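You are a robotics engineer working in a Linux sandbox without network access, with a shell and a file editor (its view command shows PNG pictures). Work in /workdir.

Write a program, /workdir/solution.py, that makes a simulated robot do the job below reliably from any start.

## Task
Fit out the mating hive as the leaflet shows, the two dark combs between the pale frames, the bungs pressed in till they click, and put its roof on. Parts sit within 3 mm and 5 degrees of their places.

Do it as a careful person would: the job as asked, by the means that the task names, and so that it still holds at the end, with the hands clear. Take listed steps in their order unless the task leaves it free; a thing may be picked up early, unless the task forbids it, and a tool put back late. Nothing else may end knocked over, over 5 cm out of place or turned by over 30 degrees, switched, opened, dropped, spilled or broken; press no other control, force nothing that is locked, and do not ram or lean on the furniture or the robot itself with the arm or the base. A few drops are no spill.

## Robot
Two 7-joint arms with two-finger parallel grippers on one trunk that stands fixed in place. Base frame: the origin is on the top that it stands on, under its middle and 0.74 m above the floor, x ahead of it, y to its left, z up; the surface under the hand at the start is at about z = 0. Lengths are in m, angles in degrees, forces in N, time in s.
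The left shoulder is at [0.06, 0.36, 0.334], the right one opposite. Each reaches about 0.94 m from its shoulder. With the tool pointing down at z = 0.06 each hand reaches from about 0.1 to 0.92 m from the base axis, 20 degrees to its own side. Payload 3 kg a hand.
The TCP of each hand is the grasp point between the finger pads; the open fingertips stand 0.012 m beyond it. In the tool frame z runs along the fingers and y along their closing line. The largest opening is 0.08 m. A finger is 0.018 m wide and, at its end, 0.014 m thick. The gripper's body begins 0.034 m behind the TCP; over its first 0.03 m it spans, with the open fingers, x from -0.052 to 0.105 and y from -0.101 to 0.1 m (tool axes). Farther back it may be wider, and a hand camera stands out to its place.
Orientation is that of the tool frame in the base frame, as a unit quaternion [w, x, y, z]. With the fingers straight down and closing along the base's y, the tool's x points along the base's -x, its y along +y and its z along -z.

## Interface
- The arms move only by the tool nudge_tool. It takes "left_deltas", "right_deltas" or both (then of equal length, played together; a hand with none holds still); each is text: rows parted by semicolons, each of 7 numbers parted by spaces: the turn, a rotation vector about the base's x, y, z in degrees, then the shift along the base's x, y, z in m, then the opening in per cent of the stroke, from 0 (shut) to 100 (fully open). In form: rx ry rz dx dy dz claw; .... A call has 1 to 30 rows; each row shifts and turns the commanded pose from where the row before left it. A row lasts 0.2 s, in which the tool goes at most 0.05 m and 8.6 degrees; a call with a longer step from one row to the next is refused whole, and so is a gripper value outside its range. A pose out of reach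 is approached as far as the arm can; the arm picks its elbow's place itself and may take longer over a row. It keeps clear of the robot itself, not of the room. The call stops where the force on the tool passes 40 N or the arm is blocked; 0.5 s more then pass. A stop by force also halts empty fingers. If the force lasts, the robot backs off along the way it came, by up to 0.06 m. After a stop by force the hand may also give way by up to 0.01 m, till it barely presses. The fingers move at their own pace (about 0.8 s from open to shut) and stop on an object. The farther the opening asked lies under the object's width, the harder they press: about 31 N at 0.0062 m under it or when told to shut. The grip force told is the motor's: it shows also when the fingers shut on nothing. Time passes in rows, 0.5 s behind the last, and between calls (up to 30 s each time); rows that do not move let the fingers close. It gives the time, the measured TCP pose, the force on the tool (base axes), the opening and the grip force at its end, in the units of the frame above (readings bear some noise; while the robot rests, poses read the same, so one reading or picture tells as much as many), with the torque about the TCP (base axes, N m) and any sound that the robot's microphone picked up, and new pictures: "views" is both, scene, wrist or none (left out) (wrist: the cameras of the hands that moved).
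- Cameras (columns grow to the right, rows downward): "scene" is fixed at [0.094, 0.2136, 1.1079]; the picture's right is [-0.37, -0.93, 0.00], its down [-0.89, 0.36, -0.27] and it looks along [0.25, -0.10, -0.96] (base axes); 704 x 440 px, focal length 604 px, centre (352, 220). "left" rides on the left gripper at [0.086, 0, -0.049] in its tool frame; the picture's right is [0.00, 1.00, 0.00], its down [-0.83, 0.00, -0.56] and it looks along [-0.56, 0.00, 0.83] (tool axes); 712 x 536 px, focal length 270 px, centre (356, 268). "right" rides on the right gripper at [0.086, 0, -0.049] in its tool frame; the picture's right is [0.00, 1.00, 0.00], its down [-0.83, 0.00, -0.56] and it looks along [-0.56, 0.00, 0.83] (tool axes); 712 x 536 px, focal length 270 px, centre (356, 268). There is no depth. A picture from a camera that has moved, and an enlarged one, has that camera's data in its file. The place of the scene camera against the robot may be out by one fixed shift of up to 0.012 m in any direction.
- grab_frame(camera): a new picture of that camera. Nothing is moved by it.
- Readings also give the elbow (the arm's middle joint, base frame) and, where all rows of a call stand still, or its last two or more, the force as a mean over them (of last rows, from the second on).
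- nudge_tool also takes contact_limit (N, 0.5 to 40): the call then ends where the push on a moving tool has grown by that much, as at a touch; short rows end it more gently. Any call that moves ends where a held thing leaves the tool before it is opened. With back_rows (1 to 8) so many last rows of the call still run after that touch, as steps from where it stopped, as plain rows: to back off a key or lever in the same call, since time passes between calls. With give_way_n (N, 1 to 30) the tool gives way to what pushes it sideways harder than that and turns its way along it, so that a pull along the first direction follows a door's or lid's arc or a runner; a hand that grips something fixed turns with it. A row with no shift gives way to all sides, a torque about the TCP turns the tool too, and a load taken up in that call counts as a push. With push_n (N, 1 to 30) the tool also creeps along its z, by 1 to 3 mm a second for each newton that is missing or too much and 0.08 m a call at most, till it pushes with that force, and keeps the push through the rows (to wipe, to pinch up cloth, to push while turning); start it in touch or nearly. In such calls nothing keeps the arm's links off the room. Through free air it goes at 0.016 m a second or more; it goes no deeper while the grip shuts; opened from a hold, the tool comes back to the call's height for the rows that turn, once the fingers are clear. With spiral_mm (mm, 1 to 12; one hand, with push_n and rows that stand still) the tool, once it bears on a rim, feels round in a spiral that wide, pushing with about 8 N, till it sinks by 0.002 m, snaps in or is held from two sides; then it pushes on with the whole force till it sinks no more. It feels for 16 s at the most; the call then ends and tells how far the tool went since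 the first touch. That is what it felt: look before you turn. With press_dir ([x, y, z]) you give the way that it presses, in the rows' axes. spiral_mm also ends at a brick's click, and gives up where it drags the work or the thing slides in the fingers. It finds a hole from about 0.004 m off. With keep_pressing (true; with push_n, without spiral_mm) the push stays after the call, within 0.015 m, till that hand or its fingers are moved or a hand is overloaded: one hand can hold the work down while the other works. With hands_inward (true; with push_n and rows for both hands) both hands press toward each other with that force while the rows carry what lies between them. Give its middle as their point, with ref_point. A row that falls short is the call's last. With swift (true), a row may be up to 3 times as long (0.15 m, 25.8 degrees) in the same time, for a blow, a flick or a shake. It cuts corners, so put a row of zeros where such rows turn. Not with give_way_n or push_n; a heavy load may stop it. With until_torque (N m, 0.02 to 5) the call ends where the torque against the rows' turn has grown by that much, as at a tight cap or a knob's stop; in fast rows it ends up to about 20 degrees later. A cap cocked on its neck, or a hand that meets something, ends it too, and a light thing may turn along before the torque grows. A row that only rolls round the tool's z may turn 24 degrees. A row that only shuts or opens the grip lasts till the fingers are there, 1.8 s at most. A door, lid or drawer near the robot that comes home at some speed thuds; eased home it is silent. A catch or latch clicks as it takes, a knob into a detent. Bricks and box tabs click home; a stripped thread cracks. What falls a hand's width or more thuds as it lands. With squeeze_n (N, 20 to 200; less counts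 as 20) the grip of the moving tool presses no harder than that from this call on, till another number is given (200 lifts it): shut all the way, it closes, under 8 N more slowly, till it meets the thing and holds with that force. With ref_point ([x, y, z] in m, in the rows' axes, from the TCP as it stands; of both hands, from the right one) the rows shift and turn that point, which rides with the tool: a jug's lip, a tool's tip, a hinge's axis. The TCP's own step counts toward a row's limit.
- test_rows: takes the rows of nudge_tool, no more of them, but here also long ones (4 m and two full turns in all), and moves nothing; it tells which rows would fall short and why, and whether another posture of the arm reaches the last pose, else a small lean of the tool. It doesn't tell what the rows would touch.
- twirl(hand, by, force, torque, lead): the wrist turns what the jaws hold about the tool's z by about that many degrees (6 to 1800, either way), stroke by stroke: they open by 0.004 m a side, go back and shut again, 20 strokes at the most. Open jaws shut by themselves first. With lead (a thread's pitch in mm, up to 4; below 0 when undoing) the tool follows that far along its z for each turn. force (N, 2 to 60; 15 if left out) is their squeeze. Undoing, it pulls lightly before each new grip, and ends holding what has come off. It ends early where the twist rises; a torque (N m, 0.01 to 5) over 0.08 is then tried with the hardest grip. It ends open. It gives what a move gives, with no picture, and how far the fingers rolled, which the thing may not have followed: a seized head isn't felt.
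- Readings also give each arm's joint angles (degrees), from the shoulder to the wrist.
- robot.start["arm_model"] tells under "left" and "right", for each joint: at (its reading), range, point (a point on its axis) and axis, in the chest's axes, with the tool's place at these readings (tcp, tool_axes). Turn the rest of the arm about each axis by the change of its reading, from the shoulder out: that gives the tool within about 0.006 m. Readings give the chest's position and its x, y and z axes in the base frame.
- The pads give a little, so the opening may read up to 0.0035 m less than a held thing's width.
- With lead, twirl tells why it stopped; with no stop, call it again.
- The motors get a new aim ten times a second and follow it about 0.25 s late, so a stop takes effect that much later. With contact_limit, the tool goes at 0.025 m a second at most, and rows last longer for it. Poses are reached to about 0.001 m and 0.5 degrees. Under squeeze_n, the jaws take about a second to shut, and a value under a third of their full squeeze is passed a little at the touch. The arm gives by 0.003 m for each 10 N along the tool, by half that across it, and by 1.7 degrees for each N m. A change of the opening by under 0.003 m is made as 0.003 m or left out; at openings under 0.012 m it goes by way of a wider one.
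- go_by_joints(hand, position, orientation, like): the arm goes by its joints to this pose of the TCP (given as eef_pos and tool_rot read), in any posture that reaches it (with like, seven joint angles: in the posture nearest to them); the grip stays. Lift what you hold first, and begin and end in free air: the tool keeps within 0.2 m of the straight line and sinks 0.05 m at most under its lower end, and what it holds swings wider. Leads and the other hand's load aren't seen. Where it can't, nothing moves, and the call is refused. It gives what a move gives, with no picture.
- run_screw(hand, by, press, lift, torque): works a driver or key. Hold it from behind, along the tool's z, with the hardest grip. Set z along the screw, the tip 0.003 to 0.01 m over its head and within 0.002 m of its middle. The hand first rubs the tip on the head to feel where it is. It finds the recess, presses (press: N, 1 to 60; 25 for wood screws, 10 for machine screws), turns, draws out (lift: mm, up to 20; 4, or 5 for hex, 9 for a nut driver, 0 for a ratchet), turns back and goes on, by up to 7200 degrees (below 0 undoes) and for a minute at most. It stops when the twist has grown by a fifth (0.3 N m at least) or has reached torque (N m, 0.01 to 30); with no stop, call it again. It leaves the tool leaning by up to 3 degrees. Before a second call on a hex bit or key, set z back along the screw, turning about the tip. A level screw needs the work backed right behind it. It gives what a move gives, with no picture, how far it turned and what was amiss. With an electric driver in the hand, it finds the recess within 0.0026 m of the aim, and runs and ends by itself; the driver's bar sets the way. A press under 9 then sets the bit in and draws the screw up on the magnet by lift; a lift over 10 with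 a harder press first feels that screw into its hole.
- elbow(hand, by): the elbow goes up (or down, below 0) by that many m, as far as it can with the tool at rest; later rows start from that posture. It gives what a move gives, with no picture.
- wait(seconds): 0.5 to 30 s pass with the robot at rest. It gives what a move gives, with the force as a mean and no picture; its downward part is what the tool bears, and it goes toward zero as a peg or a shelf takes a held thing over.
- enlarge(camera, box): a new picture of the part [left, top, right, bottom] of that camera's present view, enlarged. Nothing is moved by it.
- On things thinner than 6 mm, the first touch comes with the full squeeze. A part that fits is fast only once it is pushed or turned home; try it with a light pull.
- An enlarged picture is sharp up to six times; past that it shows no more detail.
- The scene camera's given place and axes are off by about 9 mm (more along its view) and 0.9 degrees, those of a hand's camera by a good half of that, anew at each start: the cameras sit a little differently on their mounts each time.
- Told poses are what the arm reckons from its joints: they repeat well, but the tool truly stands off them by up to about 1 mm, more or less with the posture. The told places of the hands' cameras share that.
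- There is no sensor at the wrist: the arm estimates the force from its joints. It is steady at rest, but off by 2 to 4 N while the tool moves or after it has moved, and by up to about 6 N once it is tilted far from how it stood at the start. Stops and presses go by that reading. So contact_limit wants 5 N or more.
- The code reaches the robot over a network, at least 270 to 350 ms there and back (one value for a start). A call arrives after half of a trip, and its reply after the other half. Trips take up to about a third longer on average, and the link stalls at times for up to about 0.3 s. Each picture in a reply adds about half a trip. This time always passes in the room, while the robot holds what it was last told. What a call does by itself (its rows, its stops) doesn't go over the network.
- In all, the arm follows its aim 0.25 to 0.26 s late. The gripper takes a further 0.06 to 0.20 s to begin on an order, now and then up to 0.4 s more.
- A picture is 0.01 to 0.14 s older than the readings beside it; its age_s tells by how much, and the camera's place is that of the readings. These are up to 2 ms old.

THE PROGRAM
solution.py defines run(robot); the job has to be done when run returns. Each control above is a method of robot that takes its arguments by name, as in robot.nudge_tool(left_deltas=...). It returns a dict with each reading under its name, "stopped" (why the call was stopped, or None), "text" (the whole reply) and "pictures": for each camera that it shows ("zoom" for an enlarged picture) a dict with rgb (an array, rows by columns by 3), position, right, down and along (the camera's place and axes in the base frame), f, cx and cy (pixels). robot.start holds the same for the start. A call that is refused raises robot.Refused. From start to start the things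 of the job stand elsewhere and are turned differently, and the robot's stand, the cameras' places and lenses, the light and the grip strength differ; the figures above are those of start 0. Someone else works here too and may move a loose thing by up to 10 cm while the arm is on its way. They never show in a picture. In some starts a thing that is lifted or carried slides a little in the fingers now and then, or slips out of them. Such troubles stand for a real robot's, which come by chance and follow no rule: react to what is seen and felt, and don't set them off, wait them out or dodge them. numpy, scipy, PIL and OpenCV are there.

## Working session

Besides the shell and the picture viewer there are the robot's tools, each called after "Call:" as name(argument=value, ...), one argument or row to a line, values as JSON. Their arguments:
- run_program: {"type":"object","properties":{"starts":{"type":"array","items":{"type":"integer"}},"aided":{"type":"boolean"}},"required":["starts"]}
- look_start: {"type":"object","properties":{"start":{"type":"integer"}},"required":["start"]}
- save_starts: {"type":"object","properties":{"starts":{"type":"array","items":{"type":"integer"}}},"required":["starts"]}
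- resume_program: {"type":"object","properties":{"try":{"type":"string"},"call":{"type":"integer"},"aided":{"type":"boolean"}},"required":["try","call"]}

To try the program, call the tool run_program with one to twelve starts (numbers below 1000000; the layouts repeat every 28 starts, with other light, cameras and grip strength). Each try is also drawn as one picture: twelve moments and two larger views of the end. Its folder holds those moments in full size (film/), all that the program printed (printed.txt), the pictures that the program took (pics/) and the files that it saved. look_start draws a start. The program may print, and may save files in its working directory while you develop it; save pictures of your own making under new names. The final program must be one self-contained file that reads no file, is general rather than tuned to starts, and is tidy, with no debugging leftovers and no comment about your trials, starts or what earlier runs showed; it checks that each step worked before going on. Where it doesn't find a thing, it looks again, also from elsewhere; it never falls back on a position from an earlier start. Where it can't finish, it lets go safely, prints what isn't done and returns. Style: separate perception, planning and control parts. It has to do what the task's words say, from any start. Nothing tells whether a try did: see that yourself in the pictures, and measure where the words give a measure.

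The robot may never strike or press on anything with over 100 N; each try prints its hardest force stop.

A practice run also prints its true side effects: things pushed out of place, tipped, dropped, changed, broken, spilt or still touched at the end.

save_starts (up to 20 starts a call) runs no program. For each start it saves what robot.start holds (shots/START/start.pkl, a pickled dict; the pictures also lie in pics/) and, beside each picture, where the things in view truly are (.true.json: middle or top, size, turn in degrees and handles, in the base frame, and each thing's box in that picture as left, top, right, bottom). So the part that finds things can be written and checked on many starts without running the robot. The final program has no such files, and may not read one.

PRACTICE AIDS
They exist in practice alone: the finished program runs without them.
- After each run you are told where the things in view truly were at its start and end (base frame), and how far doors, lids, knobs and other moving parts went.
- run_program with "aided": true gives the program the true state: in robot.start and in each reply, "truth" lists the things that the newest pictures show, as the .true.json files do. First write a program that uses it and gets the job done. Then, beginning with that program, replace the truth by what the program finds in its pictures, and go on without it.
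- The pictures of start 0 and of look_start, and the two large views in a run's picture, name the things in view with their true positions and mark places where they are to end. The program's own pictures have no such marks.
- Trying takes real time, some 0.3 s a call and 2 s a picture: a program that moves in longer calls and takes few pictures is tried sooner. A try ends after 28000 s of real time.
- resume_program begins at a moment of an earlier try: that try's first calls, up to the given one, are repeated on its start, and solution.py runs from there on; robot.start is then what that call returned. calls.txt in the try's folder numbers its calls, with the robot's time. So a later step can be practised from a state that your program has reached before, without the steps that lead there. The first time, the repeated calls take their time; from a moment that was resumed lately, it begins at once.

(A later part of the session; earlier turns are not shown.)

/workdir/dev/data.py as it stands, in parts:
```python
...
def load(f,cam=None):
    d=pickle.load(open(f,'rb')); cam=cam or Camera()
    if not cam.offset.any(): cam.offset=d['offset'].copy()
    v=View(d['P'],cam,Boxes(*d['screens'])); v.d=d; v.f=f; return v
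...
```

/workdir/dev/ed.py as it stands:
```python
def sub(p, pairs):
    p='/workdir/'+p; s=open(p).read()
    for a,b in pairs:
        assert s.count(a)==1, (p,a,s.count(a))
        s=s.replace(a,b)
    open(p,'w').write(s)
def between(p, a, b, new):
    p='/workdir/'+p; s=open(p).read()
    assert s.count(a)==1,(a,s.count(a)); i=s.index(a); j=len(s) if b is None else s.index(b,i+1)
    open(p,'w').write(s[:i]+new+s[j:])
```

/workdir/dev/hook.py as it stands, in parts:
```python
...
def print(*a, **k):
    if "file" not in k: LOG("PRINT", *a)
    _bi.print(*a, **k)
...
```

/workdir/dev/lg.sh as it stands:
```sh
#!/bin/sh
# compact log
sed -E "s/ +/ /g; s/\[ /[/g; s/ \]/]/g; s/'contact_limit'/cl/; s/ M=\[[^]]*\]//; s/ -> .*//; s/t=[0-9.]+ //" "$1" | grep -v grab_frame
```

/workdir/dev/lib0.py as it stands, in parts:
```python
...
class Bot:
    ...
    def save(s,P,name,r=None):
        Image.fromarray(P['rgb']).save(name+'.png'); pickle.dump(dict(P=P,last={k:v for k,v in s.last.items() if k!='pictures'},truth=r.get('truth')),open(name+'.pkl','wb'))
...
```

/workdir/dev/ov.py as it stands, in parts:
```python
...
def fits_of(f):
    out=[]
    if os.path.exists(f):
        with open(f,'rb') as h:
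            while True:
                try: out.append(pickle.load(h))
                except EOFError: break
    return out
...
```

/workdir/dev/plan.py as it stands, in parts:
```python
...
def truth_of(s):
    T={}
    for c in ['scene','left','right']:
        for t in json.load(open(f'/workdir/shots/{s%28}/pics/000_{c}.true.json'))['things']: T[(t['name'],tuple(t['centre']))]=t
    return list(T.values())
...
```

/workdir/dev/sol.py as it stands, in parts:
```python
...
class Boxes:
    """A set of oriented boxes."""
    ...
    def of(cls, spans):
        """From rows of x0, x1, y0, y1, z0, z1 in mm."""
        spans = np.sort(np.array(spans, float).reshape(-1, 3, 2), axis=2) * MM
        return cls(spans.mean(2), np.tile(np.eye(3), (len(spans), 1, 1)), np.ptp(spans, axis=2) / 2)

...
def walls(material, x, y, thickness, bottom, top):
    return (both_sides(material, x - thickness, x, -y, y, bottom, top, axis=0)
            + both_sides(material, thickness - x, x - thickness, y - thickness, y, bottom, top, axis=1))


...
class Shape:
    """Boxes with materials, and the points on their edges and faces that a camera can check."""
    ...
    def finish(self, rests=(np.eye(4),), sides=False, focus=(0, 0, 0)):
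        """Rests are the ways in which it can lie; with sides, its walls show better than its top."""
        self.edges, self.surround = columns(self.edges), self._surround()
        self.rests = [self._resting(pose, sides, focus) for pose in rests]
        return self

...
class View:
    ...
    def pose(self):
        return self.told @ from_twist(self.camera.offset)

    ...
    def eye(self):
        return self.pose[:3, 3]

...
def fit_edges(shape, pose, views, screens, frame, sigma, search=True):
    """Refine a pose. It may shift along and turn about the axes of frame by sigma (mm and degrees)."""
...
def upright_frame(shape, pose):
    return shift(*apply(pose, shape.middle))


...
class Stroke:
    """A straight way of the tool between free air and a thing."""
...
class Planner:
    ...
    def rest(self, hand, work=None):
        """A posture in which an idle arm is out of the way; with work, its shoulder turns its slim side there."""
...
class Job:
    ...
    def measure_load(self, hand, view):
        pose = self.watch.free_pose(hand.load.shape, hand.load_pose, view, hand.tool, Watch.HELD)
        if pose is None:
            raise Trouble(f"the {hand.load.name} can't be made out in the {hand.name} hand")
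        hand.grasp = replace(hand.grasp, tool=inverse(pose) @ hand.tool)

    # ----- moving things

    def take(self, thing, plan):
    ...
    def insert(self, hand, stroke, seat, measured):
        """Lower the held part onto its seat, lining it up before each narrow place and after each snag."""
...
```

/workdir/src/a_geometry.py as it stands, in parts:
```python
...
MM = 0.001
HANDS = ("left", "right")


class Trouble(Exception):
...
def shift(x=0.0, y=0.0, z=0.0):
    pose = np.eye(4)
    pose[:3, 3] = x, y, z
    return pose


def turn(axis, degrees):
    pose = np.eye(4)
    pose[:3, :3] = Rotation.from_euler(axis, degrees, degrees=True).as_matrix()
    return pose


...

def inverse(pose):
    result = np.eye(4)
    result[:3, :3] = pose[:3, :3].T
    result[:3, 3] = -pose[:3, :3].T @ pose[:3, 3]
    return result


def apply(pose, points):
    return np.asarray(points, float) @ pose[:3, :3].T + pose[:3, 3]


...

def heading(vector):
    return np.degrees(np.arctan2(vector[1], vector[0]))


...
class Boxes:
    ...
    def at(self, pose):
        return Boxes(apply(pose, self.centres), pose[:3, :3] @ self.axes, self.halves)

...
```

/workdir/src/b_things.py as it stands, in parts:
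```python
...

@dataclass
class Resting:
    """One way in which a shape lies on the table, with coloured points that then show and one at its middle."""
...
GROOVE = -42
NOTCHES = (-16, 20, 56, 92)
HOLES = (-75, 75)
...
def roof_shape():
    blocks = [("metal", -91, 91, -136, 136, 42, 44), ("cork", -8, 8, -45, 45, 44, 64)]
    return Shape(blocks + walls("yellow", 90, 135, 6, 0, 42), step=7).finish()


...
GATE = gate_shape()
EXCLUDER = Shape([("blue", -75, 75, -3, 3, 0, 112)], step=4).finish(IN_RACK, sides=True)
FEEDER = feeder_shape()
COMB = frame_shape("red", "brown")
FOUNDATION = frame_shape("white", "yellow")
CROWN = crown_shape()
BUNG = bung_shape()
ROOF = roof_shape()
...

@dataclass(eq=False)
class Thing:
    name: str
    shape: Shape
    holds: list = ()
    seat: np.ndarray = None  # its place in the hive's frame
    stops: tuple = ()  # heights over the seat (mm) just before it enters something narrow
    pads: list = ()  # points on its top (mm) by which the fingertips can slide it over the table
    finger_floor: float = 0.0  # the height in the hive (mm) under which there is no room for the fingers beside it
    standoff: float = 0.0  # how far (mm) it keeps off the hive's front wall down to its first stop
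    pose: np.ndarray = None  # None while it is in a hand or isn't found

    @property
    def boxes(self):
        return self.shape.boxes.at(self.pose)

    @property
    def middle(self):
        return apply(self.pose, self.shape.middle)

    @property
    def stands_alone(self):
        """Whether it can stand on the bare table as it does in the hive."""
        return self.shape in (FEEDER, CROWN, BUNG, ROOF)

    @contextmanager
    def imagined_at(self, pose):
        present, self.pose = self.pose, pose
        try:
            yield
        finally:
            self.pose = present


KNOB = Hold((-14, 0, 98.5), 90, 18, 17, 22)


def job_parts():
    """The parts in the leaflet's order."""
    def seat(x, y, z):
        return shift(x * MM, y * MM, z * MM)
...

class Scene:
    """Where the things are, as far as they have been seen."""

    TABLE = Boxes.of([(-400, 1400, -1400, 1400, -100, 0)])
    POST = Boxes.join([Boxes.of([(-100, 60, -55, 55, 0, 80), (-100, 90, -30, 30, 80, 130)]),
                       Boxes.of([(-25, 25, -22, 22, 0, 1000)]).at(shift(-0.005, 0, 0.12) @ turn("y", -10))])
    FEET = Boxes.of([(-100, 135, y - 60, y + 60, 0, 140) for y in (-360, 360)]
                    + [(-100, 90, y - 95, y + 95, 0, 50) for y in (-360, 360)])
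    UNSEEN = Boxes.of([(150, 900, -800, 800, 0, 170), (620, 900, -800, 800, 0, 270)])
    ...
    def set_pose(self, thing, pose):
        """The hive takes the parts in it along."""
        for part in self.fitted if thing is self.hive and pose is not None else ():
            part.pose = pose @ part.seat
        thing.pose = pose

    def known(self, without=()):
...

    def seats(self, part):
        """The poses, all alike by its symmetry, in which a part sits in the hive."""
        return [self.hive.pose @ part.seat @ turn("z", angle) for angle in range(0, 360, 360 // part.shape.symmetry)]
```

```bash
cd /workdir; sh dev/lg.sh runs/026_start136/log.txt | awk '/==== crown/,/==== first bung/' | cut -c1-190 | head -60; for r in 026_start119 026_start135 026_start117; do echo $r; sed -E "s/ +/ /g" runs/$r/log.txt | awk '/==== roof/,0' | grep -A3 "STEP preview_seat\|STEP sits_right" | grep "fit " | head -5| cut -c1-190; done
```

```text
==== crown board (after call 199)
PLAN slide crown board right cost 2.7 d=[-21.52 71.85 -0.07] r=[0. 0. 0.] 4.7s
STEP slide
#200 nudge r n=1 p=[379.5 -553.5 414.1] F=[-1.2 1.5 -0.5] w=60.0 
#201 go_by l n=1 p=[379.9 360.2 413.8] F=[-0.6 -0.9 0.6] w=80.0 
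#202 go_by r n=1 p=[352.9 -511.9 144.1] F=[0.9 1.3 -2.1] w=60.0 
 fit CROWN s=3 sup=0.95 n=226 d=[-0.2 0.72 -1.26] r=[-0.05 -0.07 -0.2]
#204 nudge r n=3 p=[352.5 -512.3 67.] F=[-0.2 1.3 0.] w=60.0 
 fit CROWN s=3 sup=0.93 n=199 d=[-0.49 0.47 -0.05] r=[-0.04 -0.02 0.04]
#206 nudge r n=1 p=[352.4 -512.4 67.3] F=[-0.3 1.6 -0.7] w=0.0 
#207 nudge r n=9 {cl: 6.0} p=[353.5 -513.6 32.] F=[-0.4 3. 0.3] w=0.0 
#208 nudge r n=8 {cl: 5.0} p=[354. -513.4 22.9] F=[0.8 2.4 0.3] w=0.0 stopped in row 7 (right hand): TOUCH 
#209 nudge r n=22 {'push_n': 6} p=[353.3 -514.6 22.8] F=[0.3 1.4 1.2] w=0.0 stopped in row 5 (right hand): the force on the tool passed its limit at 40 N (the readings are from after the sto
#210 nudge r n=1 p=[353.7 -514. 42.8] F=[1. 0.4 -2.8] w=0.0 
#211 nudge r n=4 p=[353.9 -514.2 72.9] F=[-0.1 0. -0.7] w=0.0 
#212 nudge r n=3 p=[353.4 -514.4 144.5] F=[0.4 1.6 -1.8] w=0.0 
#213 nudge r n=1 p=[353.6 -514.4 144.1] F=[0.5 1.6 -1.6] w=59.8 
 fit CROWN s=3 sup=0.96 n=226 d=[1.04 -1.83 0.39] r=[-0.25 -0.1 0.21]
PRINT crown board: sliding the crown board didn't work
PLAN slide crown board right cost 3.0 d=[-21.79 71.76 0.01] r=[0. 0. 0.] 4.7s
STEP slide
#215 nudge r n=1 p=[353.6 -514.4 144.2] F=[0.5 1.6 -1.6] w=59.8 
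#216 go_by r n=1 p=[352.4 -512.9 142.4] F=[-1.6 0.9 -0.5] w=59.8 ['LIKE [-31. -4. -2. 153. 14. 54. 17.] GOT [-25. -4. -8. 153. 13. 54. 18.]']
 fit CROWN s=3 sup=0.93 n=211 d=[-0.31 -1.84 0.08] r=[-0.07 0.01 0.12]
#218 nudge r n=3 p=[353.3 -511.7 67.8] F=[0.4 1.2 1.] w=59.8 
 fit CROWN s=3 sup=0.92 n=173 d=[-0.37 0.47 -0.19] r=[-0.01 -0.03 -0.02]
#220 nudge r n=1 p=[353.1 -511.3 67.5] F=[0. 1.2 0.6] w=0.0 
#221 nudge r n=9 {cl: 6.0} p=[353.2 -511.4 32.5] F=[0.6 1. -0.9] w=0.0 
#222 nudge r n=8 {cl: 5.0} p=[353.8 -511.9 22.8] F=[-0.6 0.6 -0.5] w=0.0 stopped in row 7 (right hand): the force on the tool passed its limit at 40 N (the readings are from after the stop) 
#223 nudge r n=22 {'push_n': 6} p=[372.2 -581.7 22.7] F=[-1.5 8.5 15.6] w=0.0 
#224 nudge r n=1 p=[371.7 -581.7 37.8] F=[-0.3 1.2 0.7] w=0.0 
#225 nudge r n=4 p=[371.3 -582.8 68.] F=[0.5 3.3 0.1] w=0.0 
#226 nudge r n=3 p=[371.1 -581.9 143.4] F=[0.2 1. -1.4] w=0.0 
#227 nudge r n=1 p=[371.5 -582.4 143.3] F=[0.1 1.3 -1.] w=59.8 
 fit CROWN s=3 sup=0.45 n=213 d=[2.34 0.58 -0.19] r=[-0.02 -0. -2.36]
 best CROWN sup=0.92 col=0.66 n=203 [329. -472.7 1.5] [0.07 0.02 -4.1] 0.1s
PLAN fit crown board right cost 3.8 tilt 30 [(0, 0, 26), 0, 14, 17, 24] 0.2s
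STEP preview_seat
#229 nudge r n=1 p=[371.5 -582.4 143.3] F=[0.1 1.3 -1.] w=79.8 
#230 go_by r n=1 p=[322.6 -99.5 269.9] F=[-0.8 -1.2 -1.8] w=79.8 
 fit HIVE s=1.5 sup=0.95 n=403 d=[2.19 -2.99 -0.29] r=[0.04 0.04 -0.36]
STEP take
#232 nudge r n=1 p=[322.8 -99.6 270.1] F=[-0.7 -0.7 -2.1] w=38.6 
#233 go_by r n=1 p=[328.8 -473.1 269.6] F=[1. 2.3 -0.5] w=38.6 
 fit CROWN s=3 sup=0.99 n=205 d=[0.95 1.53 0.36] r=[0.01 0.01 0.17]
#235 nudge r n=7 p=[330.3 -471.2 69.9] F=[-1.3 0.1 0.1] w=38.6 
 fit CROWN s=3 sup=0.98 n=167 d=[0.95 -0.77 -0.33] r=[-0.05 0.07 -0.1]
#237 nudge r n=12 {cl: 6.0} p=[330.7 -472.5 25.7] F=[-1.8 0.3 1.1] w=38.6 
#238 nudge r n=1 p=[330.6 -472.5 25.7] F=[-2.5 0. 2.8] w=13.8 
#239 nudge r n=4 p=[330.5 -471.9 55.3] F=[-0.4 0.5 -2.7] w=13.8 
#240 nudge r n=8 p=[330. -472. 269.8] F=[-1.9 1. -2.6] w=13.8 
STEP insert
#241 go_by r n=1 p=[321.9 -99.5 270.3] F=[-1.7 0.2 -4.8] w=13.8 
 fit CROWN s=2 sup=0.93 n=138 d=[-0.95 -0.17 -0.57] r=[-0.22 0.32 0.15]
#243 nudge r n=1 p=[324.2 -102.9 270.] F=[-2.6 1.4 -4.] w=13.8 
#244 nudge r n=7 p=[324.8 -102.5 171.2] F=[-0.4 1.3 -1.6] w=13.8 
 fit CROWN s=2 sup=0.93 n=135 d=[0.19 -0.44 0.81] r=[0.2 -0.31 -0.02]
#246 nudge r n=12 {cl: 8.0} p=[324.6 -103.2 160.1] F=[0. -0.4 -1.8] w=13.8 stopped in row 9 (right hand): TOUCH 
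#247 nudge r n=2 p=[323.8 -103. 170.6] F=[-1.9 0.7 -3.] w=13.8 
 fit CROWN s=2 sup=0.95 n=136 d=[0.52 0.32 0.48] r=[0.19 -0.74 0.01]
026_start119
 fit ROOF s=1.5 sup=0.99 n=144 d=[ 0.04 -1.92 -3.09] r=[-0.18 -0.08 -0.04] -> [ 326.5 -201.3 118.4] [-0.32 -0.14 -0.11]
 fit ROOF s=1.5 sup=1.00 n=160 d=[-0.09 -0.07 -0.75] r=[ 0.11 0.07 -0.01] -> [ 326.4 -201.4 117.6] [-0.21 -0.07 -0.12]
 fit ROOF s=1.5 sup=0.97 n=124 d=[ 0.38 0.29 -1.7 ] r=[-0.2 -0.26 -0.07] -> [ 326.5 -201. 118.9] [ 0.1 -0.3 -0.13]
026_start135
 fit ROOF s=1.5 sup=0.98 n=145 d=[ 0.25 -0.9 -1.46] r=[-0.06 -0.09 -0.06] -> [ 326.9 -201.9 118.2] [-0.17 -0.17 -0.22]
 fit ROOF s=1.5 sup=0.99 n=160 d=[-0.06 -0.4 -0.65] r=[-0.03 0.07 -0.03] -> [ 326.9 -202.3 117.5] [-0.2 -0.1 -0.25]
 fit ROOF s=1.5 sup=0.93 n=127 d=[-0.97 -0.04 -0.36] r=[-0.07 0.38 -0.09] -> [ 327.1 -202.6 118.6] [ 0. 0.24 179.79]
026_start117
 fit ROOF s=1.5 sup=0.90 n=133 d=[-0.44 -0.28 -1.04] r=[-0.14 0.45 -0.23] -> [ 276. -101.2 118.7] [ -0.08 -0.02 179.67]
```

```bash
cd /workdir; grep -h -o "; the commanded.*" runs/0*/printed.txt runs/0*/calls.txt 2>/dev/null | sort | uniq -c | sort -rn | head -5; sed -n 1,3p runs/026_start136/calls.txt | cut -c1-300; grep -n "^ *20[89]\|^ *222" runs/026_start136/calls.txt | cut -c1-600; sed -E "s/ +/ /g" runs/026_start119/log.txt | awk '/==== roof/,0' | grep "fit ROOF\|fit HIVE" | head -8| cut -c1-190; cat dev/fake.py dev/plan.py dev/st.py dev/ov.py dev/data.py
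```

```text
      1 ; the commanded pose now lies on the row's line, as far along as the tool got [ 521.6 -180.    31.9] [ 521.55 -179.87   29.64] [-0.2  1.1 -1.3]
      1 ; the commanded pose now lies on the row's line, as far along as the tool got [ 482.9 -180.3   31.3] [ 482.65 -179.88   29.64] [0.  0.1 0.3]
      1 ; the commanded pose is now the measured one
1 2.3 s go_by_joints
2 2.6 s grab_frame
3 5.4 s go_by_joints
208:208 428.5 s nudge_tool
209:209 430.3 s nudge_tool
222:222 453.8 s nudge_tool
 fit HIVE s=1.5 sup=1.00 n=268 d=[ 0.53 -0.07 0.26] r=[-0.02 0. -0.05] -> [ 325.4 -200.7 0.3] [-0.02 0. -0.13]
 fit ROOF s=3 sup=0.97 n=160 d=[-0.28 -0.01 -0.78] r=[0.09 0.11 0.09] -> [ 518.3 -551.5 -2.8] [ 0. -0.04 -177.02]
 fit ROOF s=3 sup=0.87 n=108 d=[0.12 0.22 0.35] r=[ 0.05 0.09 -0.14] -> [ 518.2 -551.8 -2.4] [ 0.05 0.04 -177.16]
 fit ROOF s=2 sup=0.86 n=85 d=[ 0.1 -0.17 0.56] r=[-0.14 0.04 0.11] -> [ 324.5 -202.3 208.8] [-0.25 0. -0.14]
 fit ROOF s=2 sup=0.74 n=85 d=[0.58 0.75 0.58] r=[ 0.14 -0.37 -0.15] -> [ 326.1 -199.7 162.8] [ 0.31 -0.61 -0.35]
 fit ROOF s=8 sup=0.89 n=84 d=[-0.19 2.55 -0.56] r=[-0.05 0.1 0.05] -> [ 325.3 -197.9 161.7] [ 0.12 -0.15 -0.14]
 fit ROOF s=1.5 sup=0.99 n=144 d=[ 0.04 -1.92 -3.09] r=[-0.18 -0.08 -0.04] -> [ 326.5 -201.3 118.4] [-0.32 -0.14 -0.11]
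 fit ROOF s=1.5 sup=1.00 n=160 d=[-0.09 -0.07 -0.75] r=[ 0.11 0.07 -0.01] -> [ 326.4 -201.4 117.6] [-0.21 -0.07 -0.12]
# kinematic dry run of the whole job on the truth: finds route / planning troubles
from plan import *
import sol, io, contextlib
class FakeLink:
    def __init__(s): s.reply=dict(START); s.clicks=0
class KinHand(Hand):
    def __init__(s,link,name,rng):
        s.q=np.array(START[name+'_joint angles']); s.w=.08; s.rng=rng; s.link=link; s.name=name
        s.arm=Arm(START['arm_model'][name],np.array(START['chest position'])); s.moves=0
        s.side=np.sign(s.arm.shoulder[1]); s.camera=Camera(); s.mount=inverse(toolpose(START,name))@camera_pose(START['pictures'][name])
        s.aim,s.opening=s.tool,.08; s.load=s.grasp=s.origin=s.stroke=None
    tool=property(lambda s:s.arm.tool(s.q)); joints=property(lambda s:s.q); width=property(lambda s:s.w); holds_on=property(lambda s:True)
    def go(s,posture,tool=None):
        s.q=posture if tool is None else s.arm.follow(posture[None],[tool]*3)[0,-1]; s.aim=s.tool; s.moves+=1
    def play(s,poses,**o):
        s.q=s.arm.follow(s.q[None],poses)[0,-1]; s.aim=poses[-1]; s.w=s.opening
        if (s.q<s.arm.limits[:,0]-1).any() or (s.q>s.arm.limits[:,1]+1).any(): print('LIMIT',s.name,s.q.round())
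        if o.get('contact_limit')==5.0: s.q=s.arm.follow(s.q[None],[raised(s.aim,.006)])[0,-1]; s.aim=s.tool; return 'touch'
        if o.get('contact_limit')==24.0: s.link.clicks+=1
    def grip(s,thing,grasp): Hand.grip(s,thing,grasp); s.w=grasp.hold.width*MM
    def look(s,other): return None
class FakeWatch:
    def follow(s,*a): return True
    def notice_changes(s,*a): return []
    def steady_pose(s,thing,*a): return thing.pose
    def free_pose(s,shape,pose,*a): return pose
    def find(s,*a): return False
def make_job(sc,seed=0):
    rng=np.random.default_rng(seed); j=Job.__new__(Job); j.link=FakeLink(); j.scene=sc; j.attempts=[]
    j.hands=[KinHand(j.link,h,rng) for h in HANDS]; j.planner=Planner(sc,j.hands); j.watch=FakeWatch(); j.survey=lambda:None
    for h in j.hands: h.go(j.planner.rest(h))
    return j
def one(a):
    s,seed=a; rng=np.random.default_rng(seed); sc=full_scene(s); sc.centre=sc.centre*[1,1,0]
    if s==16: sc.gate.pose=shift(.469,-.018,.012)@turn('z',-13+90)@turn('y',90)@shift(.01,0,-.05)
    if sc.leaflet.pose is None: sc.leaflet.pose=shift(*sc.centre)@shift(.313,0,0)@turn("y",33)
    for t in sc.things: t.pose=shift(*rng.normal(0,.0007,2))@t.pose@turn('z',rng.normal(0,.2))
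    j=make_job(sc,seed); out=io.StringIO(); t0=time.time(); j.sits_right=lambda *a:True
    with contextlib.redirect_stdout(out): j.run()
    return f"{s} {time.time()-t0:.0f}s go={sum(h.moves for h in j.hands)} "+out.getvalue().replace('The hive is fitted out.','OK').replace('\n',' | ')[:600]
if __name__=='__main__':
    from multiprocessing import Pool
    seed=int(sys.argv[1])
    for r in Pool(2).imap(one,[(s,seed) for s in list(map(int,sys.argv[2:])) or range(28)]): print(r,flush=True)
import sys; sys.path.insert(0,'/workdir/dev')
from dv import *
START=pickle.load(open('/workdir/shots/0/start.pkl','rb'))
def truth_of(s):
    T={}
    for c in ['scene','left','right']:
        for t in json.load(open(f'/workdir/shots/{s%28}/pics/000_{c}.true.json'))['things']: T[(t['name'],tuple(t['centre']))]=t
    return list(T.values())
def true_pose(t):
    n,c,yaw=t['name'],np.array(t['centre']),t['yaw']
    if n=='mating hive': return shift(c[0],c[1],0)@turn('z',yaw+90)@shift(.0175,0,0)
    if n=='entrance gate': return shift(*c)@turn('z',yaw+90)@turn('y',-t['tilt'] if t['tilt']<85 else 90)@shift(0.01,0,-.05)
    if n=='leaflet': return shift(c[0],c[1],0)@turn('z',yaw+90)@shift(-.0965,0,0)@turn('y',33)
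    return shift(c[0],c[1],t['foot_top_z'][0])@turn('z',yaw+90)
NAMES={'mating hive':['hive'],'frame rack':['rack'],'leaflet':['leaflet'],'entrance gate':['gate'],'queen excluder':['excluder'],'syrup feeder':['feeder'],'comb frame':['first comb','second comb'],'foundation frame':['first pale frame','second pale frame'],'crown board':['crown board'],'cork bung':['first bung','second bung'],'hive roof':['roof']}
def true_scene(tr):
    sc=Scene(); by={t.name:t for t in sc.things}; used={}
    for t in sorted(tr,key=lambda t:t['centre'][1]):
        k=used.get(t['name'],0); used[t['name']]=k+1
        if k<len(NAMES[t['name']]): by[NAMES[t['name']][k]].pose=true_pose(t)
    if sc.hive.pose is not None: sc.centre=sc.hive.pose[:3,3]
    return sc
class FakeHand:
    def __init__(s,name):
        s.name=name; s.arm=Arm(START['arm_model'][name],np.array(START['chest position'])); s.joints=np.array(START[name+'_joint angles']); s.side=np.sign(s.arm.shoulder[1]); s.width=.08; s.load=None; s.body=hand_boxes(.08); s.mount=inverse(toolpose(START,name))@camera_pose(START['pictures'][name])
def tilt_of(T): return np.degrees(np.arcsin(T[2,0]))
def full_scene(s):
    tr=truth_of(s)
    if s==5: tr.append(dict(name='mating hive',centre=[.258,-0.1,.069],yaw=-90))
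    if s==14: tr.append(dict(name='entrance gate',centre=[.158,.175,.004],yaw=-45,tilt=76))
    if s==19: tr.append(dict(name='crown board',centre=[.2,-.42,.013],yaw=0,foot_top_z=[0,.026]))
    if s==20: tr.append(dict(name='cork bung',centre=[.3,.3,.012],yaw=0,foot_top_z=[0,.023]))
    return true_scene(tr)
def desc(t): return f"{t.hand.name[0]} {t.cost:.1f} t{round(tilt_of(t.pick.contact))}"+(f" m{t.meeting.arrive.cost+t.meeting.leave.cost:.1f}" if t.meeting else '')
import signal
class Slow(Exception): pass
def _alarm(*a): raise Slow()
def play(sc,limit=40,verbose=4):
    hands=[FakeHand(h) for h in HANDS]; P=Planner(sc,hands); out=[]; signal.signal(signal.SIGALRM,_alarm)
    for p in sc.parts:
        n=p.name.split()[-1][:4]
        for k in range(4 if p.pose is not None else 0):
            t0=time.time(); signal.alarm(limit); keep=[(t,t.pose) for t in sc.things]
            try: thing,t=P.next_move(p)
            except (Slow,Trouble) as e:
                for x,q in keep: x.pose=q
                out.append(f"{n} FAIL({type(e).__name__} {time.time()-t0:.0f}s)"); break
            finally: signal.alarm(0)
            dt=f" [{time.time()-t0:.0f}s]" if time.time()-t0>6 else ""
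            if isinstance(t,Slide): out.append(f"{n}: slide {thing.name} {t.hand.name[0]} {t.cost:.1f} {((t.motion@thing.pose-thing.pose)[:2,3]*1e3).round()} {heading(t.motion[:,0]):.0f}{dt}"); thing.pose=t.motion@thing.pose
            elif not t.final: out.append(f"{n}: relay {thing.name} {desc(t)} {t.target[:2,3].round(2)}{dt}"); thing.pose=t.target
            else:
                if t.cost>verbose or k or dt or p.shape is GATE: out.append(n+' '+desc(t)+dt)
                break
        p.pose=sc.seats(p)[0]; sc.fitted.append(p)
    return ' | '.join(out)
def one(s):
    t0=time.time(); r=play(full_scene(s)); return f"{s} {time.time()-t0:.0f}s {r}"
if __name__=='__main__':
    from multiprocessing import Pool
    for r in Pool(2).imap(one,list(map(int,sys.argv[1:])) or range(28)): print(r,flush=True)
from data import *
def state(run,nn):
    st=pickle.load(open(f'/workdir/runs/{run}/state{nn}.pkl','rb')); sc=Scene(); by={t.name:t for t in sc.things}
    for n,p in st['poses'].items(): by[n].pose=p
    sc.centre,sc.fitted=st['centre'],[by[n] for n in st['fitted']]
    hands=[FakeHand(h) for h in HANDS]
    for h in hands: h.joints=np.array(st['reply'][h.name+'_joint angles'])
    return sc,hands,Planner(sc,hands)
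# usage: ov.py RUN n1 n2 ... -> /tmp/m.jpg with the last fit(s) of each view drawn
from data import *
import sol
def fits_of(f):
    out=[]
    if os.path.exists(f):
        with open(f,'rb') as h:
            while True:
                try: out.append(pickle.load(h))
                except EOFError: break
    return out
if __name__=='__main__':
    run=sys.argv[1]; ims=[]
    for n in sys.argv[2:]:
        f=f'/workdir/runs/{run}/v{int(n):03d}'; v=load(f+'.pkl'); last={x[0]:x for x in fits_of(f+'.fits')}
        im=overlay(v,[(getattr(sol,k),x[2]) for k,x in last.items()],sc=1.0); cv2.putText(im,n,(5,20),0,.7,(0,255,255),2); ims.append(im)
    grid(ims,2 if len(ims)<5 else 3,'/tmp/m.jpg',w=1400 if len(ims)>1 else None)
from plan import *
def load(f,cam=None):
    d=pickle.load(open(f,'rb')); cam=cam or Camera()
    if not cam.offset.any(): cam.offset=d['offset'].copy()
    v=View(d['P'],cam,Boxes(*d['screens'])); v.d=d; v.f=f; return v
def start_of(f): return int(f.split('_start')[1].split('/')[0].split('_')[0])
def scene_of(v):
    s=start_of(v.f); full=full_scene(s%28); 
    if 'truth' in v.d['reply']:
        loose=true_scene(v.d['reply']['truth'])
        for a,b in zip(full.things,loose.things):
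            if b.pose is not None: a.pose=b.pose
    if s%28==16 and full.parts[0].pose[2,3]<0.03: full.parts[0].pose=shift(.469,-.018,.012)@turn('z',-13+90)@turn('y',90)@shift(.01,0,-.05)
    return full
```

```bash
cd /workdir/dev; python3 - <<'E'
from ov import *
import glob
print([t for t in truth_of(0) if 'roof' in t['name'] or 'exclu' in t['name'] or 'feeder' in t['name'] or 'comb' in t['name']])
sets=[]
for r in ['026_start119','026_start135','026_start117','026_start136']:
    for f in sorted(glob.glob(f'../runs/{r}/v*.fits')):
        x=[y for y in fits_of(f) if y[0]=='ROOF' and y[4][1]!=0.5 and y[4][1]!=0.7]
        if x and abs(x[-1][2][2,3])<0.01 or x and abs(x[-1][2][2,3]-.12)<0.01: sets.append((load(f[:-4]+'pkl'),x[-1][2]))
print(len(sets))
def mk(top,lid,hw,ht,hx=8,hy=45,wx=90):
    return Shape([("metal", -wx-hw, wx+hw, -wx-45-hw, wx+45+hw, top-lid, top), ("cork", -hx, hx, -hy, hy, top, ht)] + walls("yellow", wx, wx+45, 6, 0, top-lid), step=7).finish()
for a in [(44,2,1,64),(42,2,1,64),(42,2,1,62),(42,2,0,64),(42,2,2,64),(44,2,0,64),(44,2,-1,64,8,45,89),(44,2,0,64,8,45,89),(44,2,1,64,8,45,88),(41,2,1,64),(42,2,1,64,8,40),(42,2,1,64,7,45)]:
    S=mk(*a); R=[]
    for v,p in sets[:10]:
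        f=fit_edges(S,p,[v],Boxes.of([]),upright_frame(S,p),(3,3,3,1,1,1)); R.append((f.support,f.pose[2,3]*1000-(121 if p[2,3]>.1 else 0)))
    R=np.array(R); print(a,R.mean(0).round(2),R[:,1].round(1))
E
```

```text
[{'name': 'comb frame', 'centre': [0.5, 0.354, 0.058], 'size': [0.02, 0.15, 0.1], 'yaw': -87.0, 'tilt': 0, 'foot_top_z': [0.008, 0.108]}, {'name': 'comb frame', 'centre': [0.502, 0.314, 0.058], 'size': [0.02, 0.15, 0.1], 'yaw': -87.0, 'tilt': 0, 'foot_top_z': [0.008, 0.108], 'box': [639, 66, 712, 226]}, {'name': 'queen excluder', 'centre': [0.504, 0.274, 0.064], 'size': [0.006, 0.15, 0.112], 'yaw': -87.0, 'tilt': 0, 'foot_top_z': [0.008, 0.12], 'box': [597, 47, 712, 233]}, {'name': 'syrup feeder', 'centre': [0.507, 0.04, 0.053], 'size': [0.063, 0.133, 0.105], 'yaw': 175.0, 'tilt': 0, 'foot_top_z': [0.0, 0.105], 'box': [371, 99, 542, 193]}, {'name': 'hive roof', 'centre': [0.524, -0.201, 0.032], 'size': [0.272, 0.182, 0.064], 'yaw': -91.0, 'tilt': 0, 'foot_top_z': [0.0, 0.064], 'box': [44, 48, 342, 232]}]
42
(44, 2, 1, 64) [ 0.96 -2.69] [-3.1 -2.4 -2.8 -3.4 -2.6 -1.8 -3.1 -3.3 -2.2 -2.2]
(42, 2, 1, 64) [ 0.94 -0.71] [-1.2 -0.4 -0.8 -1.5 -0.6  0.2 -1.2 -1.3 -0.2 -0.1]
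(42, 2, 1, 62) [ 0.96 -0.72] [-1.2 -0.4 -0.8 -1.4 -0.6  0.1 -1.2 -1.3 -0.2 -0.2]
(42, 2, 0, 64) [0.92 1.14] [1.6 1.  0.9 1.  1.  1.1 1.5 1.3 0.7 1.2]
(42, 2, 2, 64) [ 0.96 -2.54] [-3.9 -1.8 -2.5 -4.  -2.3 -0.7 -3.8 -4.  -1.2 -1.4]
(44, 2, 0, 64) [ 0.94 -0.81] [-0.3 -1.  -1.1 -0.9 -0.9 -0.9 -0.4 -0.6 -1.3 -0.7]
(44, 2, -1, 64, 8, 45, 89) [0.9  2.85] [4.7 1.9 2.1 3.8 2.7 1.  4.8 4.6 0.6 2.4]
(44, 2, 0, 64, 8, 45, 89) [0.92 1.03] [ 2.3  0.4  0.5  1.5  0.9  0.   2.3  2.1 -0.3  0.7]
(44, 2, 1, 64, 8, 45, 88) [0.92 1.03] [ 2.3  0.4  0.5  1.5  0.9  0.   2.3  2.1 -0.3  0.7]
(41, 2, 1, 64) [0.92 0.28] [-0.2  0.6  0.2 -0.5  0.4  1.1 -0.2 -0.3  0.8  0.9]
(42, 2, 1, 64, 8, 40) [ 0.94 -0.69] [-1.2 -0.4 -0.8 -1.4 -0.6  0.1 -1.1 -1.3 -0.2 -0.1]
(42, 2, 1, 64, 7, 45) [ 0.94 -0.71] [-1.2 -0.4 -0.8 -1.4 -0.6  0.2 -1.3 -1.4 -0.2 -0.1]
```

```bash
cd /workdir/dev; python3 - <<'E'
from ov import *
import glob
sets=[]
for r in ['026_start119','026_start135','026_start117']:
    for f in sorted(glob.glob(f'../runs/{r}/v*.fits')):
        x=[y for y in fits_of(f) if y[0]=='ROOF' and y[4][1]!=0.5 and y[4][1]!=0.7]
        if x and abs(x[-1][2][2,3])<0.01 or x and abs(x[-1][2][2,3]-.12)<0.01: sets.append((load(f[:-4]+'pkl'),x[-1][2]))
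def mk(top,lid,mx,wx,ht=64):
    return Shape([("metal", -mx, mx, -mx-45, mx+45, top-lid, top), ("cork", -8, 8, -45, 45, top, ht)] + walls("yellow", wx, wx+45, 6, 0, top-lid), step=7).finish()
for a in [(44,2,90,91),(44,1,90,91),(44,1,89.5,91),(44,4,90,90),(44,1,91,91),(44,1,90,90),(43,1,90,90),(43,2,90.5,90),(44,3,90,89),(44,2,89.5,89.5)]:
    S=mk(*a); R=[]
    for v,p in sets[:10]:
        f=fit_edges(S,p,[v],Boxes.of([]),upright_frame(S,p),(3,3,3,1,1,1)); R.append((f.support,f.pose[2,3]*1000-(121 if p[2,3]>.1 else 0)))
    R=np.array(R); print(a,R.mean(0).round(2),R[:,1].round(1))
v,p=sets[0]; im=v.d['P']['rgb']; v2=sets[2][0]
from PIL import Image
Image.fromarray(np.hstack([im,v2.d['P']['rgb']])).save('/tmp/m.jpg')
E
```

```text
(44, 2, 90, 91) [ 0.95 -0.84] [-0.6 -0.9 -1.1 -1.1 -0.8 -0.9 -0.6 -0.8 -1.3 -0.4]
(44, 1, 90, 91) [ 0.93 -0.99] [-0.8 -1.1 -1.2 -1.3 -1.  -0.9 -0.7 -0.9 -1.2 -0.8]
(44, 1, 89.5, 91) [ 0.84 -0.08] [ 0.5 -0.3 -0.4  0.  -0.1 -0.6  0.6  0.5 -0.9 -0.1]
(44, 4, 90, 90) [ 0.94 -0.81] [-0.3 -1.  -1.1 -0.9 -0.9 -0.9 -0.4 -0.6 -1.3 -0.7]
(44, 1, 91, 91) [ 0.96 -2.69] [-3.1 -2.4 -2.8 -3.4 -2.6 -1.8 -3.1 -3.3 -2.2 -2.2]
(44, 1, 90, 90) [ 0.94 -0.81] [-0.3 -1.  -1.1 -0.9 -0.9 -0.9 -0.4 -0.6 -1.3 -0.7]
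(43, 1, 90, 90) [0.93 0.17] [ 0.6  0.  -0.1  0.1  0.1  0.1  0.5  0.4 -0.3  0.3]
(43, 2, 90.5, 90) [ 0.94 -0.76] [-0.7 -0.7 -0.9 -1.2 -0.7 -0.4 -0.8 -1.  -0.7 -0.5]
(44, 3, 90, 89) [ 0.94 -0.81] [-0.3 -1.  -1.1 -0.9 -0.9 -0.9 -0.4 -0.6 -1.3 -0.7]
(44, 2, 89.5, 89.5) [0.93 0.12] [ 1.  -0.3 -0.3  0.3  0.  -0.5  0.9  0.7 -0.8  0. ]
```

View /tmp/m.jpg

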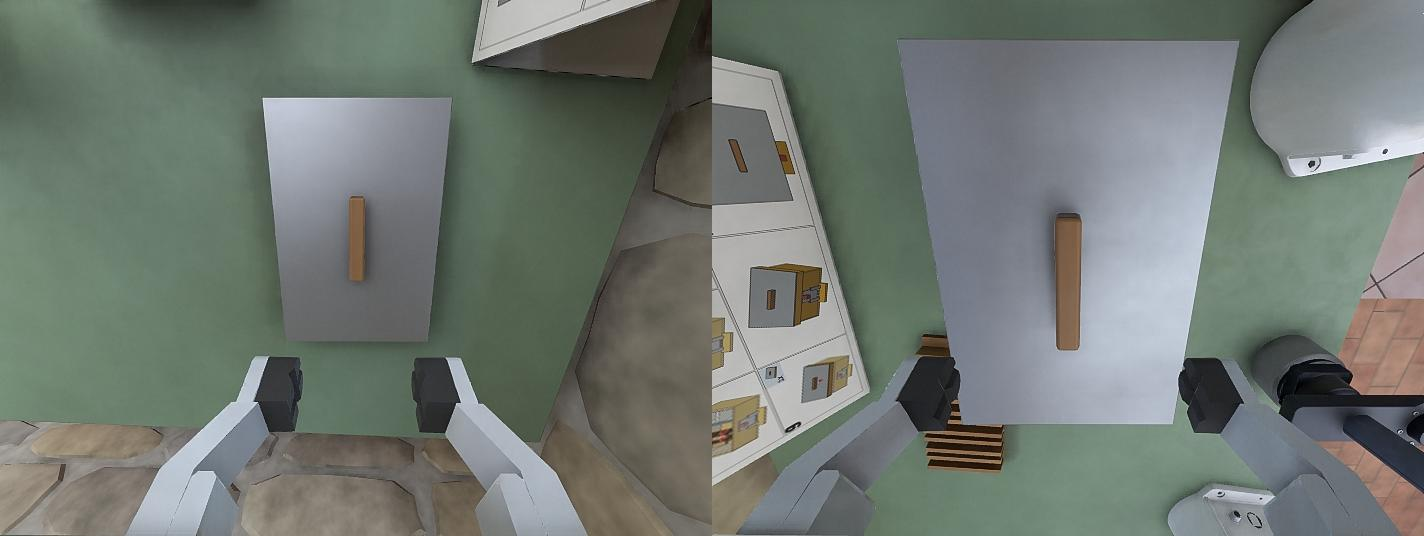

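```bash
cd /workdir; cp -r src src_026; cat dev/ed.py
python3 - <<'E'
import sys; sys.path.insert(0,'dev')
from ed import *
sub('src/a_geometry.py',[
('''HANDS = ("left", "right")
''','''HANDS = ("left", "right")
X, Y, Z = np.eye(3)
'''),
('''def inverse(pose):''','''def from_axes(y, z):
    """The turn that has these y and z axes."""
    pose = np.eye(4)
    pose[:3, :3] = np.stack([np.cross(y, z), y, z], axis=1)
    return pose


def inverse(pose):'''),
('''def heading(vector):''','''def offset(start, end):
    """The pure shift from one pose to another."""
    return shift(*(end - start)[:3, 3])


def heading(vector):'''),
])
sub('src/b_things.py',[
('("metal", -91, 91, -136, 136, 42, 44)','("metal", -90, 90, -135, 135, 42, 44)'),
('walls("yellow", 90, 135, 6, 0, 42), step=7).finish()','walls("yellow", 90, 135, 6, 0, 42), step=7).finish()'),
])
between('src/b_things.py','@dataclass\nclass Hold:','class Scene:','''@dataclass(eq=False)
class Hold:
    """A place to pinch a thing, in its own frame and in mm."""
    point: tuple
    axis: np.ndarray  # the closing line
    width: float
    depth: float  # how far the fingertips reach below the point
    spare: float  # opening beyond the width on the way in
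    cost: float = 0.0
    fits: bool = False  # whether the thing can be put in its seat by this hold
    tilts: tuple = (0, 15, -15, 30, -30, 38, 45)
    flips: tuple = (1, -1)


@dataclass(eq=False)
class Thing:
    name: str
    shape: Shape
    holds: list = ()
    seat: np.ndarray = None  # its place in the hive's frame
    stops: tuple = ()  # heights over the seat (mm) just before it enters something narrow
    lays: list = ()  # the ways in which it can be set on the bare table
    pads: list = ()  # points (mm) over which the fingertips can press to slide it on the table
    finger_floor: float = 0.0  # the height in the hive (mm) under which there is no room for the fingers beside it
    standoff: float = 0.0  # how far (mm) it keeps off the hive's front wall down to its first stop
    pose: np.ndarray = None  # None while it is in a hand or isn't found
    lost_at: np.ndarray = None  # the point where it was when it went missing

    @property
    def boxes(self):
        return self.shape.boxes.at(self.pose)

    @property
    def middle(self):
        return apply(self.pose, self.shape.middle)

    @property
    def upright(self):
        return self.pose is not None and self.pose[2, 2] > 0.95

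    @property
    def may_sink(self):
        """Whether it can fall to the bottom of the hive, where no hand can get at it."""
        return self.shape in (GATE, EXCLUDER, FEEDER, COMB, FOUNDATION)

    def lose(self):
        if self.pose is not None:
            self.lost_at, self.pose = self.middle, None

    @contextmanager
    def imagined_at(self, pose):
        present, self.pose = self.pose, pose
        try:
            yield
        finally:
            self.pose = present


def seat_at(x, y, z):
    return shift(x * MM, y * MM, z * MM)


def gate():
    holds = [Hold((-14, 0, 89), Y, 18, 7.5, 22, fits=True, tilts=(0, -5, -10, -15), flips=(1,))]
    holds += [Hold((0, 0, z), Y, 60, 12, spare, abs(z - 50) / 30 + (20 - spare) / 8)
              for z in (50, 35, 65, 20) for spare in (20, 10)]
    holds += [Hold((0, y, z), X, 4, 5, 16, 1) for y, z in ((-20, 30), (20, 30), (0, 10))]
    return Thing("gate", GATE, holds, seat_at(-84.2, 0, 12), (66,), [rest.pose for rest in GATE.rests],
                 [(0, 0, z) for z in (50, 70, 30)], standoff=7)


def excluder():
    holds = [Hold((x, 0, 102), Y, 6, depth, 14, (10 - depth) / 8 + abs(x) / 20, True)
             for x in (0, -45, 45) for depth in (10, 6)]
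    holds += [Hold((x, 0, z), Y, 6, 6, 14, 1) for x, z in itertools.product((-65, 0, 65), (10, 56, 102))]
    return Thing("excluder", EXCLUDER, holds, seat_at(0, GROOVE, 12), (131,))


def feeder():
    holds = [Hold((0, 0, 100), X, 12, depth, 20, (15 - depth) / 8, True) for depth in (15, 11)]
    holds += [Hold((x, 0, 100), Y, 63, depth, 16, 1 + abs(x) / 30 + (17 - depth) / 5)
              for x in (0, -30, 30) for depth in (17, 6)]
    holds += [Hold((x, 0, z), Y, 63, 10, 16, 3) for x, z in ((-58, 85), (58, 85), (-58, 20), (58, 20), (0, 8))]
    holds += [Hold((x, y, 100), axis, 3, 10, 16, 3)
              for x, y, axis in ((-65, 0, X), (65, 0, X), (-20, -30, Y), (-20, 30, Y), (20, -30, Y), (20, 30, Y))]
    return Thing("feeder", FEEDER, holds, seat_at(0, -79, 12), (131,), [np.eye(4)])


def frame(name, shape, notch):
    holds = [Hold((x, 0, 95), Y, 20, depth, spare, cost + abs(x) / 20, True)
             for x in (0, -35, 35) for depth, spare, cost in ((7, 6, 0), (2, 4, 3))]
    holds += [Hold((x, 0, 95), Z, 10, 8, 14) for x in (-71.5, 71.5)]
    holds += [Hold((x, y, 95), Z, 10, 2.7, 14, 2) for x in (-40, 0, 40) for y in (-7, 7)]
    holds += [Hold((x, 0, z), Y, 14, 5, 10, 1) for x, z in ((-58, 45), (58, 45), (-58, 10), (58, 10), (0, 4))]
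    lays = [shift(z=10 * MM) @ turn("x", angle) for angle in (90, -90)]
    pads = [(0, 0, 95), (-58, 0, 45), (58, 0, 45), (0, 0, 4)]
    return Thing(name, shape, holds, seat_at(0, notch, 24), (123, 28), lays, pads, 126 if shape is FOUNDATION else 0)


def crown_board():
    pads = [(0, 0, 16)] + [(x, y, 3) for x in (-45, 45) for y in (0, -85, 85)]
    return Thing("crown board", CROWN, [Hold((0, 0, 16), X, 14, 7, 24, fits=True)], seat_at(0, 0, 125), (22,),
                 [np.eye(4)], pads)


def bung(name, hole):
    holds = [Hold((0, 0, 15), turn("z", angle)[:3, 0], 34, 5.5, 16, fits=True) for angle in range(0, 180, 30)]
    holds += [Hold((0, 0, 11.5), Z, 23, 5, 16, 1)]
    return Thing(name, BUNG, holds, seat_at(0, hole, 124), (25,), [np.eye(4)])


def roof():
    holds = [Hold((0, 0, 54), X, 16, 7, 24, fits=True)] + [Hold((x, 0, 10), X, 6, 12, 20, 2) for x in (-87, 87)]
    return Thing("roof", ROOF, holds, seat_at(0, 0, 121), (40,), [np.eye(4)], [(0, 0, 54)])


def job_parts():
    """The parts in the leaflet's order."""
    return [gate(), excluder(), feeder(), frame("first comb", COMB, NOTCHES[1]), frame("second comb", COMB, NOTCHES[2]),
            frame("first pale frame", FOUNDATION, NOTCHES[0]), frame("second pale frame", FOUNDATION, NOTCHES[3]),
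            crown_board(), bung("first bung", HOLES[0]), bung("second bung", HOLES[1]), roof()]


''')
sub('src/b_things.py',[
('''        for part in self.fitted if thing is self.hive and pose is not None else ():
            part.pose = pose @ part.seat
        thing.pose = pose
''','''        if pose is None:
            return thing.lose()
        for part in self.fitted if thing is self.hive else ():
            part.pose = pose @ part.seat
        thing.pose = pose
'''),
('''    def seats(self, part):''','''    def pits(self, load):
        """The spaces over the things into which a load must not fall."""
        things = [self.hive] * load.may_sink + [self.rack, self.feeder] * (load is self.gate)
        spans = [(thing.pose, thing.shape.extent[1] / MM + 25) for thing in things if thing.upright]
        return [Boxes.of([(-x, x, -y, y, 0, 2000)]).at(pose) for pose, (x, y, _) in spans]

    def seats(self, part):'''),
])
E
grep -n "offset" src/*.py | grep -v "camera.offset\|self.offset" | cut -c1-150
```

```text
def sub(p, pairs):
    p='/workdir/'+p; s=open(p).read()
    for a,b in pairs:
        assert s.count(a)==1, (p,a,s.count(a))
        s=s.replace(a,b)
    open(p,'w').write(s)
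def between(p, a, b, new):
    p='/workdir/'+p; s=open(p).read()
    assert s.count(a)==1,(a,s.count(a)); i=s.index(a); j=len(s) if b is None else s.index(b,i+1)
    open(p,'w').write(s[:i]+new+s[j:])
src/a_geometry.py:119:def offset(start, end):
src/a_geometry.py:161:        offsets = np.einsum("bij,bsj->bsi", self.axes, self.halves[:, None] * signs)
src/a_geometry.py:162:        return (self.centres[:, None] + offsets).reshape(-1, 3)
src/a_geometry.py:198:        offsets = other.centres[None] - self.centres[:, None]
src/a_geometry.py:200:        mine, theirs = np.nonzero((np.abs(offsets) - reach[0][:, None] - reach[1][None]).max(2) < enough)
src/a_geometry.py:207:        apart = np.abs(axes @ offsets[mine, theirs][..., None])
src/c_vision.py:43:    """What is learnt about one hand's camera: its offset on the mount and its colour cast."""
src/c_vision.py:133:        """For each point the offset of the best edge near the expected offset, and its strength."""
src/c_vision.py:134:        offsets = np.arange(-self.reach, self.reach + 1) * self.STEP
src/c_vision.py:138:        merit = summit * self.strength * np.exp(-0.5 * ((offsets - expected[:, None]) / window) ** 2)
src/c_vision.py:142:        return offsets[best] + refined * self.STEP, (summit * self.strength)[rows, best]
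src/c_vision.py:241:            offsets, strength = (np.concatenate(column) for column in zip(*peaks))
src/c_vision.py:243:                weight = strength / (1 + ((offsets - jacobian @ twist) / (0.6 * window)) ** 2) ** 2 / 2.0
src/c_vision.py:245:                twist = np.linalg.solve(information, jacobian.T @ (weight * offsets) - total / sigma ** 2)
src/c_vision.py:247:        found = (np.abs(offsets - jacobian @ twist) < 1.3) * np.minimum(strength / 0.35, 1)
src/c_vision.py:248:        matches = [(t.view, t.points, t.pixels + offset[:, None] * t.normals, t.normals, power)
src/c_vision.py:249:                   for t, (offset, power) in zip(traces, peaks)]
src/c_vision.py:259:    """The camera's offset and the hive's pose on the table that explain the edges matched in several views."""
src/c_vision.py:268:        offset, pose, arm_errors = unpack(values)
src/c_vision.py:273:                seen = view.project(apply(pose, points), view.told @ from_twist(arm_error) @ from_twist(offset))
src/c_vision.py:281:    """Find a camera's offset on its mount, and the hive's pose, from several views of the hive."""
src/f_planner.py:161:        offset = [0.32, side * max(side * (self.scene.centre[1] - shoulder[1]) + 0.45, 0.0), 0.08]
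src/f_planner.py:163:            return hand.arm.easy_postures(tool_down(shoulder + offset, heading(offset)))[0]
src/f_planner.py:165:        return np.array([inward, -20, -inward - max(abs(heading(offset)), 35), 115, 0, 80, 0])
src/f_planner.py:198:        offsets = [(0, 0, 0.08), (0, 0, 0.18), (0.1, 0, 0.1), (-0.1, 0, 0.1), (0, 0.15, 0.02), (0, -0.15, 0.02),
src/f_planner.py:200:        beside = [hand.arm.follow(end[None], line(tool, shift(*offset) @ tool, step=0.05))[0, -1]
src/f_planner.py:201:                  for end, tool in zip(ends, hand.arm.tool(ends)) for offset in offsets]
src/h_job.py:101:    def close_in(self, hand, thing, offset):
src/h_job.py:106:                hand.move(raised(thing.pose @ offset, height))
src/h_job.py:112:        return thing.pose @ offset
src/h_job.py:224:        height, snags, offset = stops[0], list(self.OFFSETS), np.eye(4)
src/h_job.py:226:            goal, drop = offset @ self.line_up(hand, seat, measured), release_height(part, hand.grasp)
src/h_job.py:242:                offset = shift(*seat[:3, :2] @ snags.pop(0) * MM)
```

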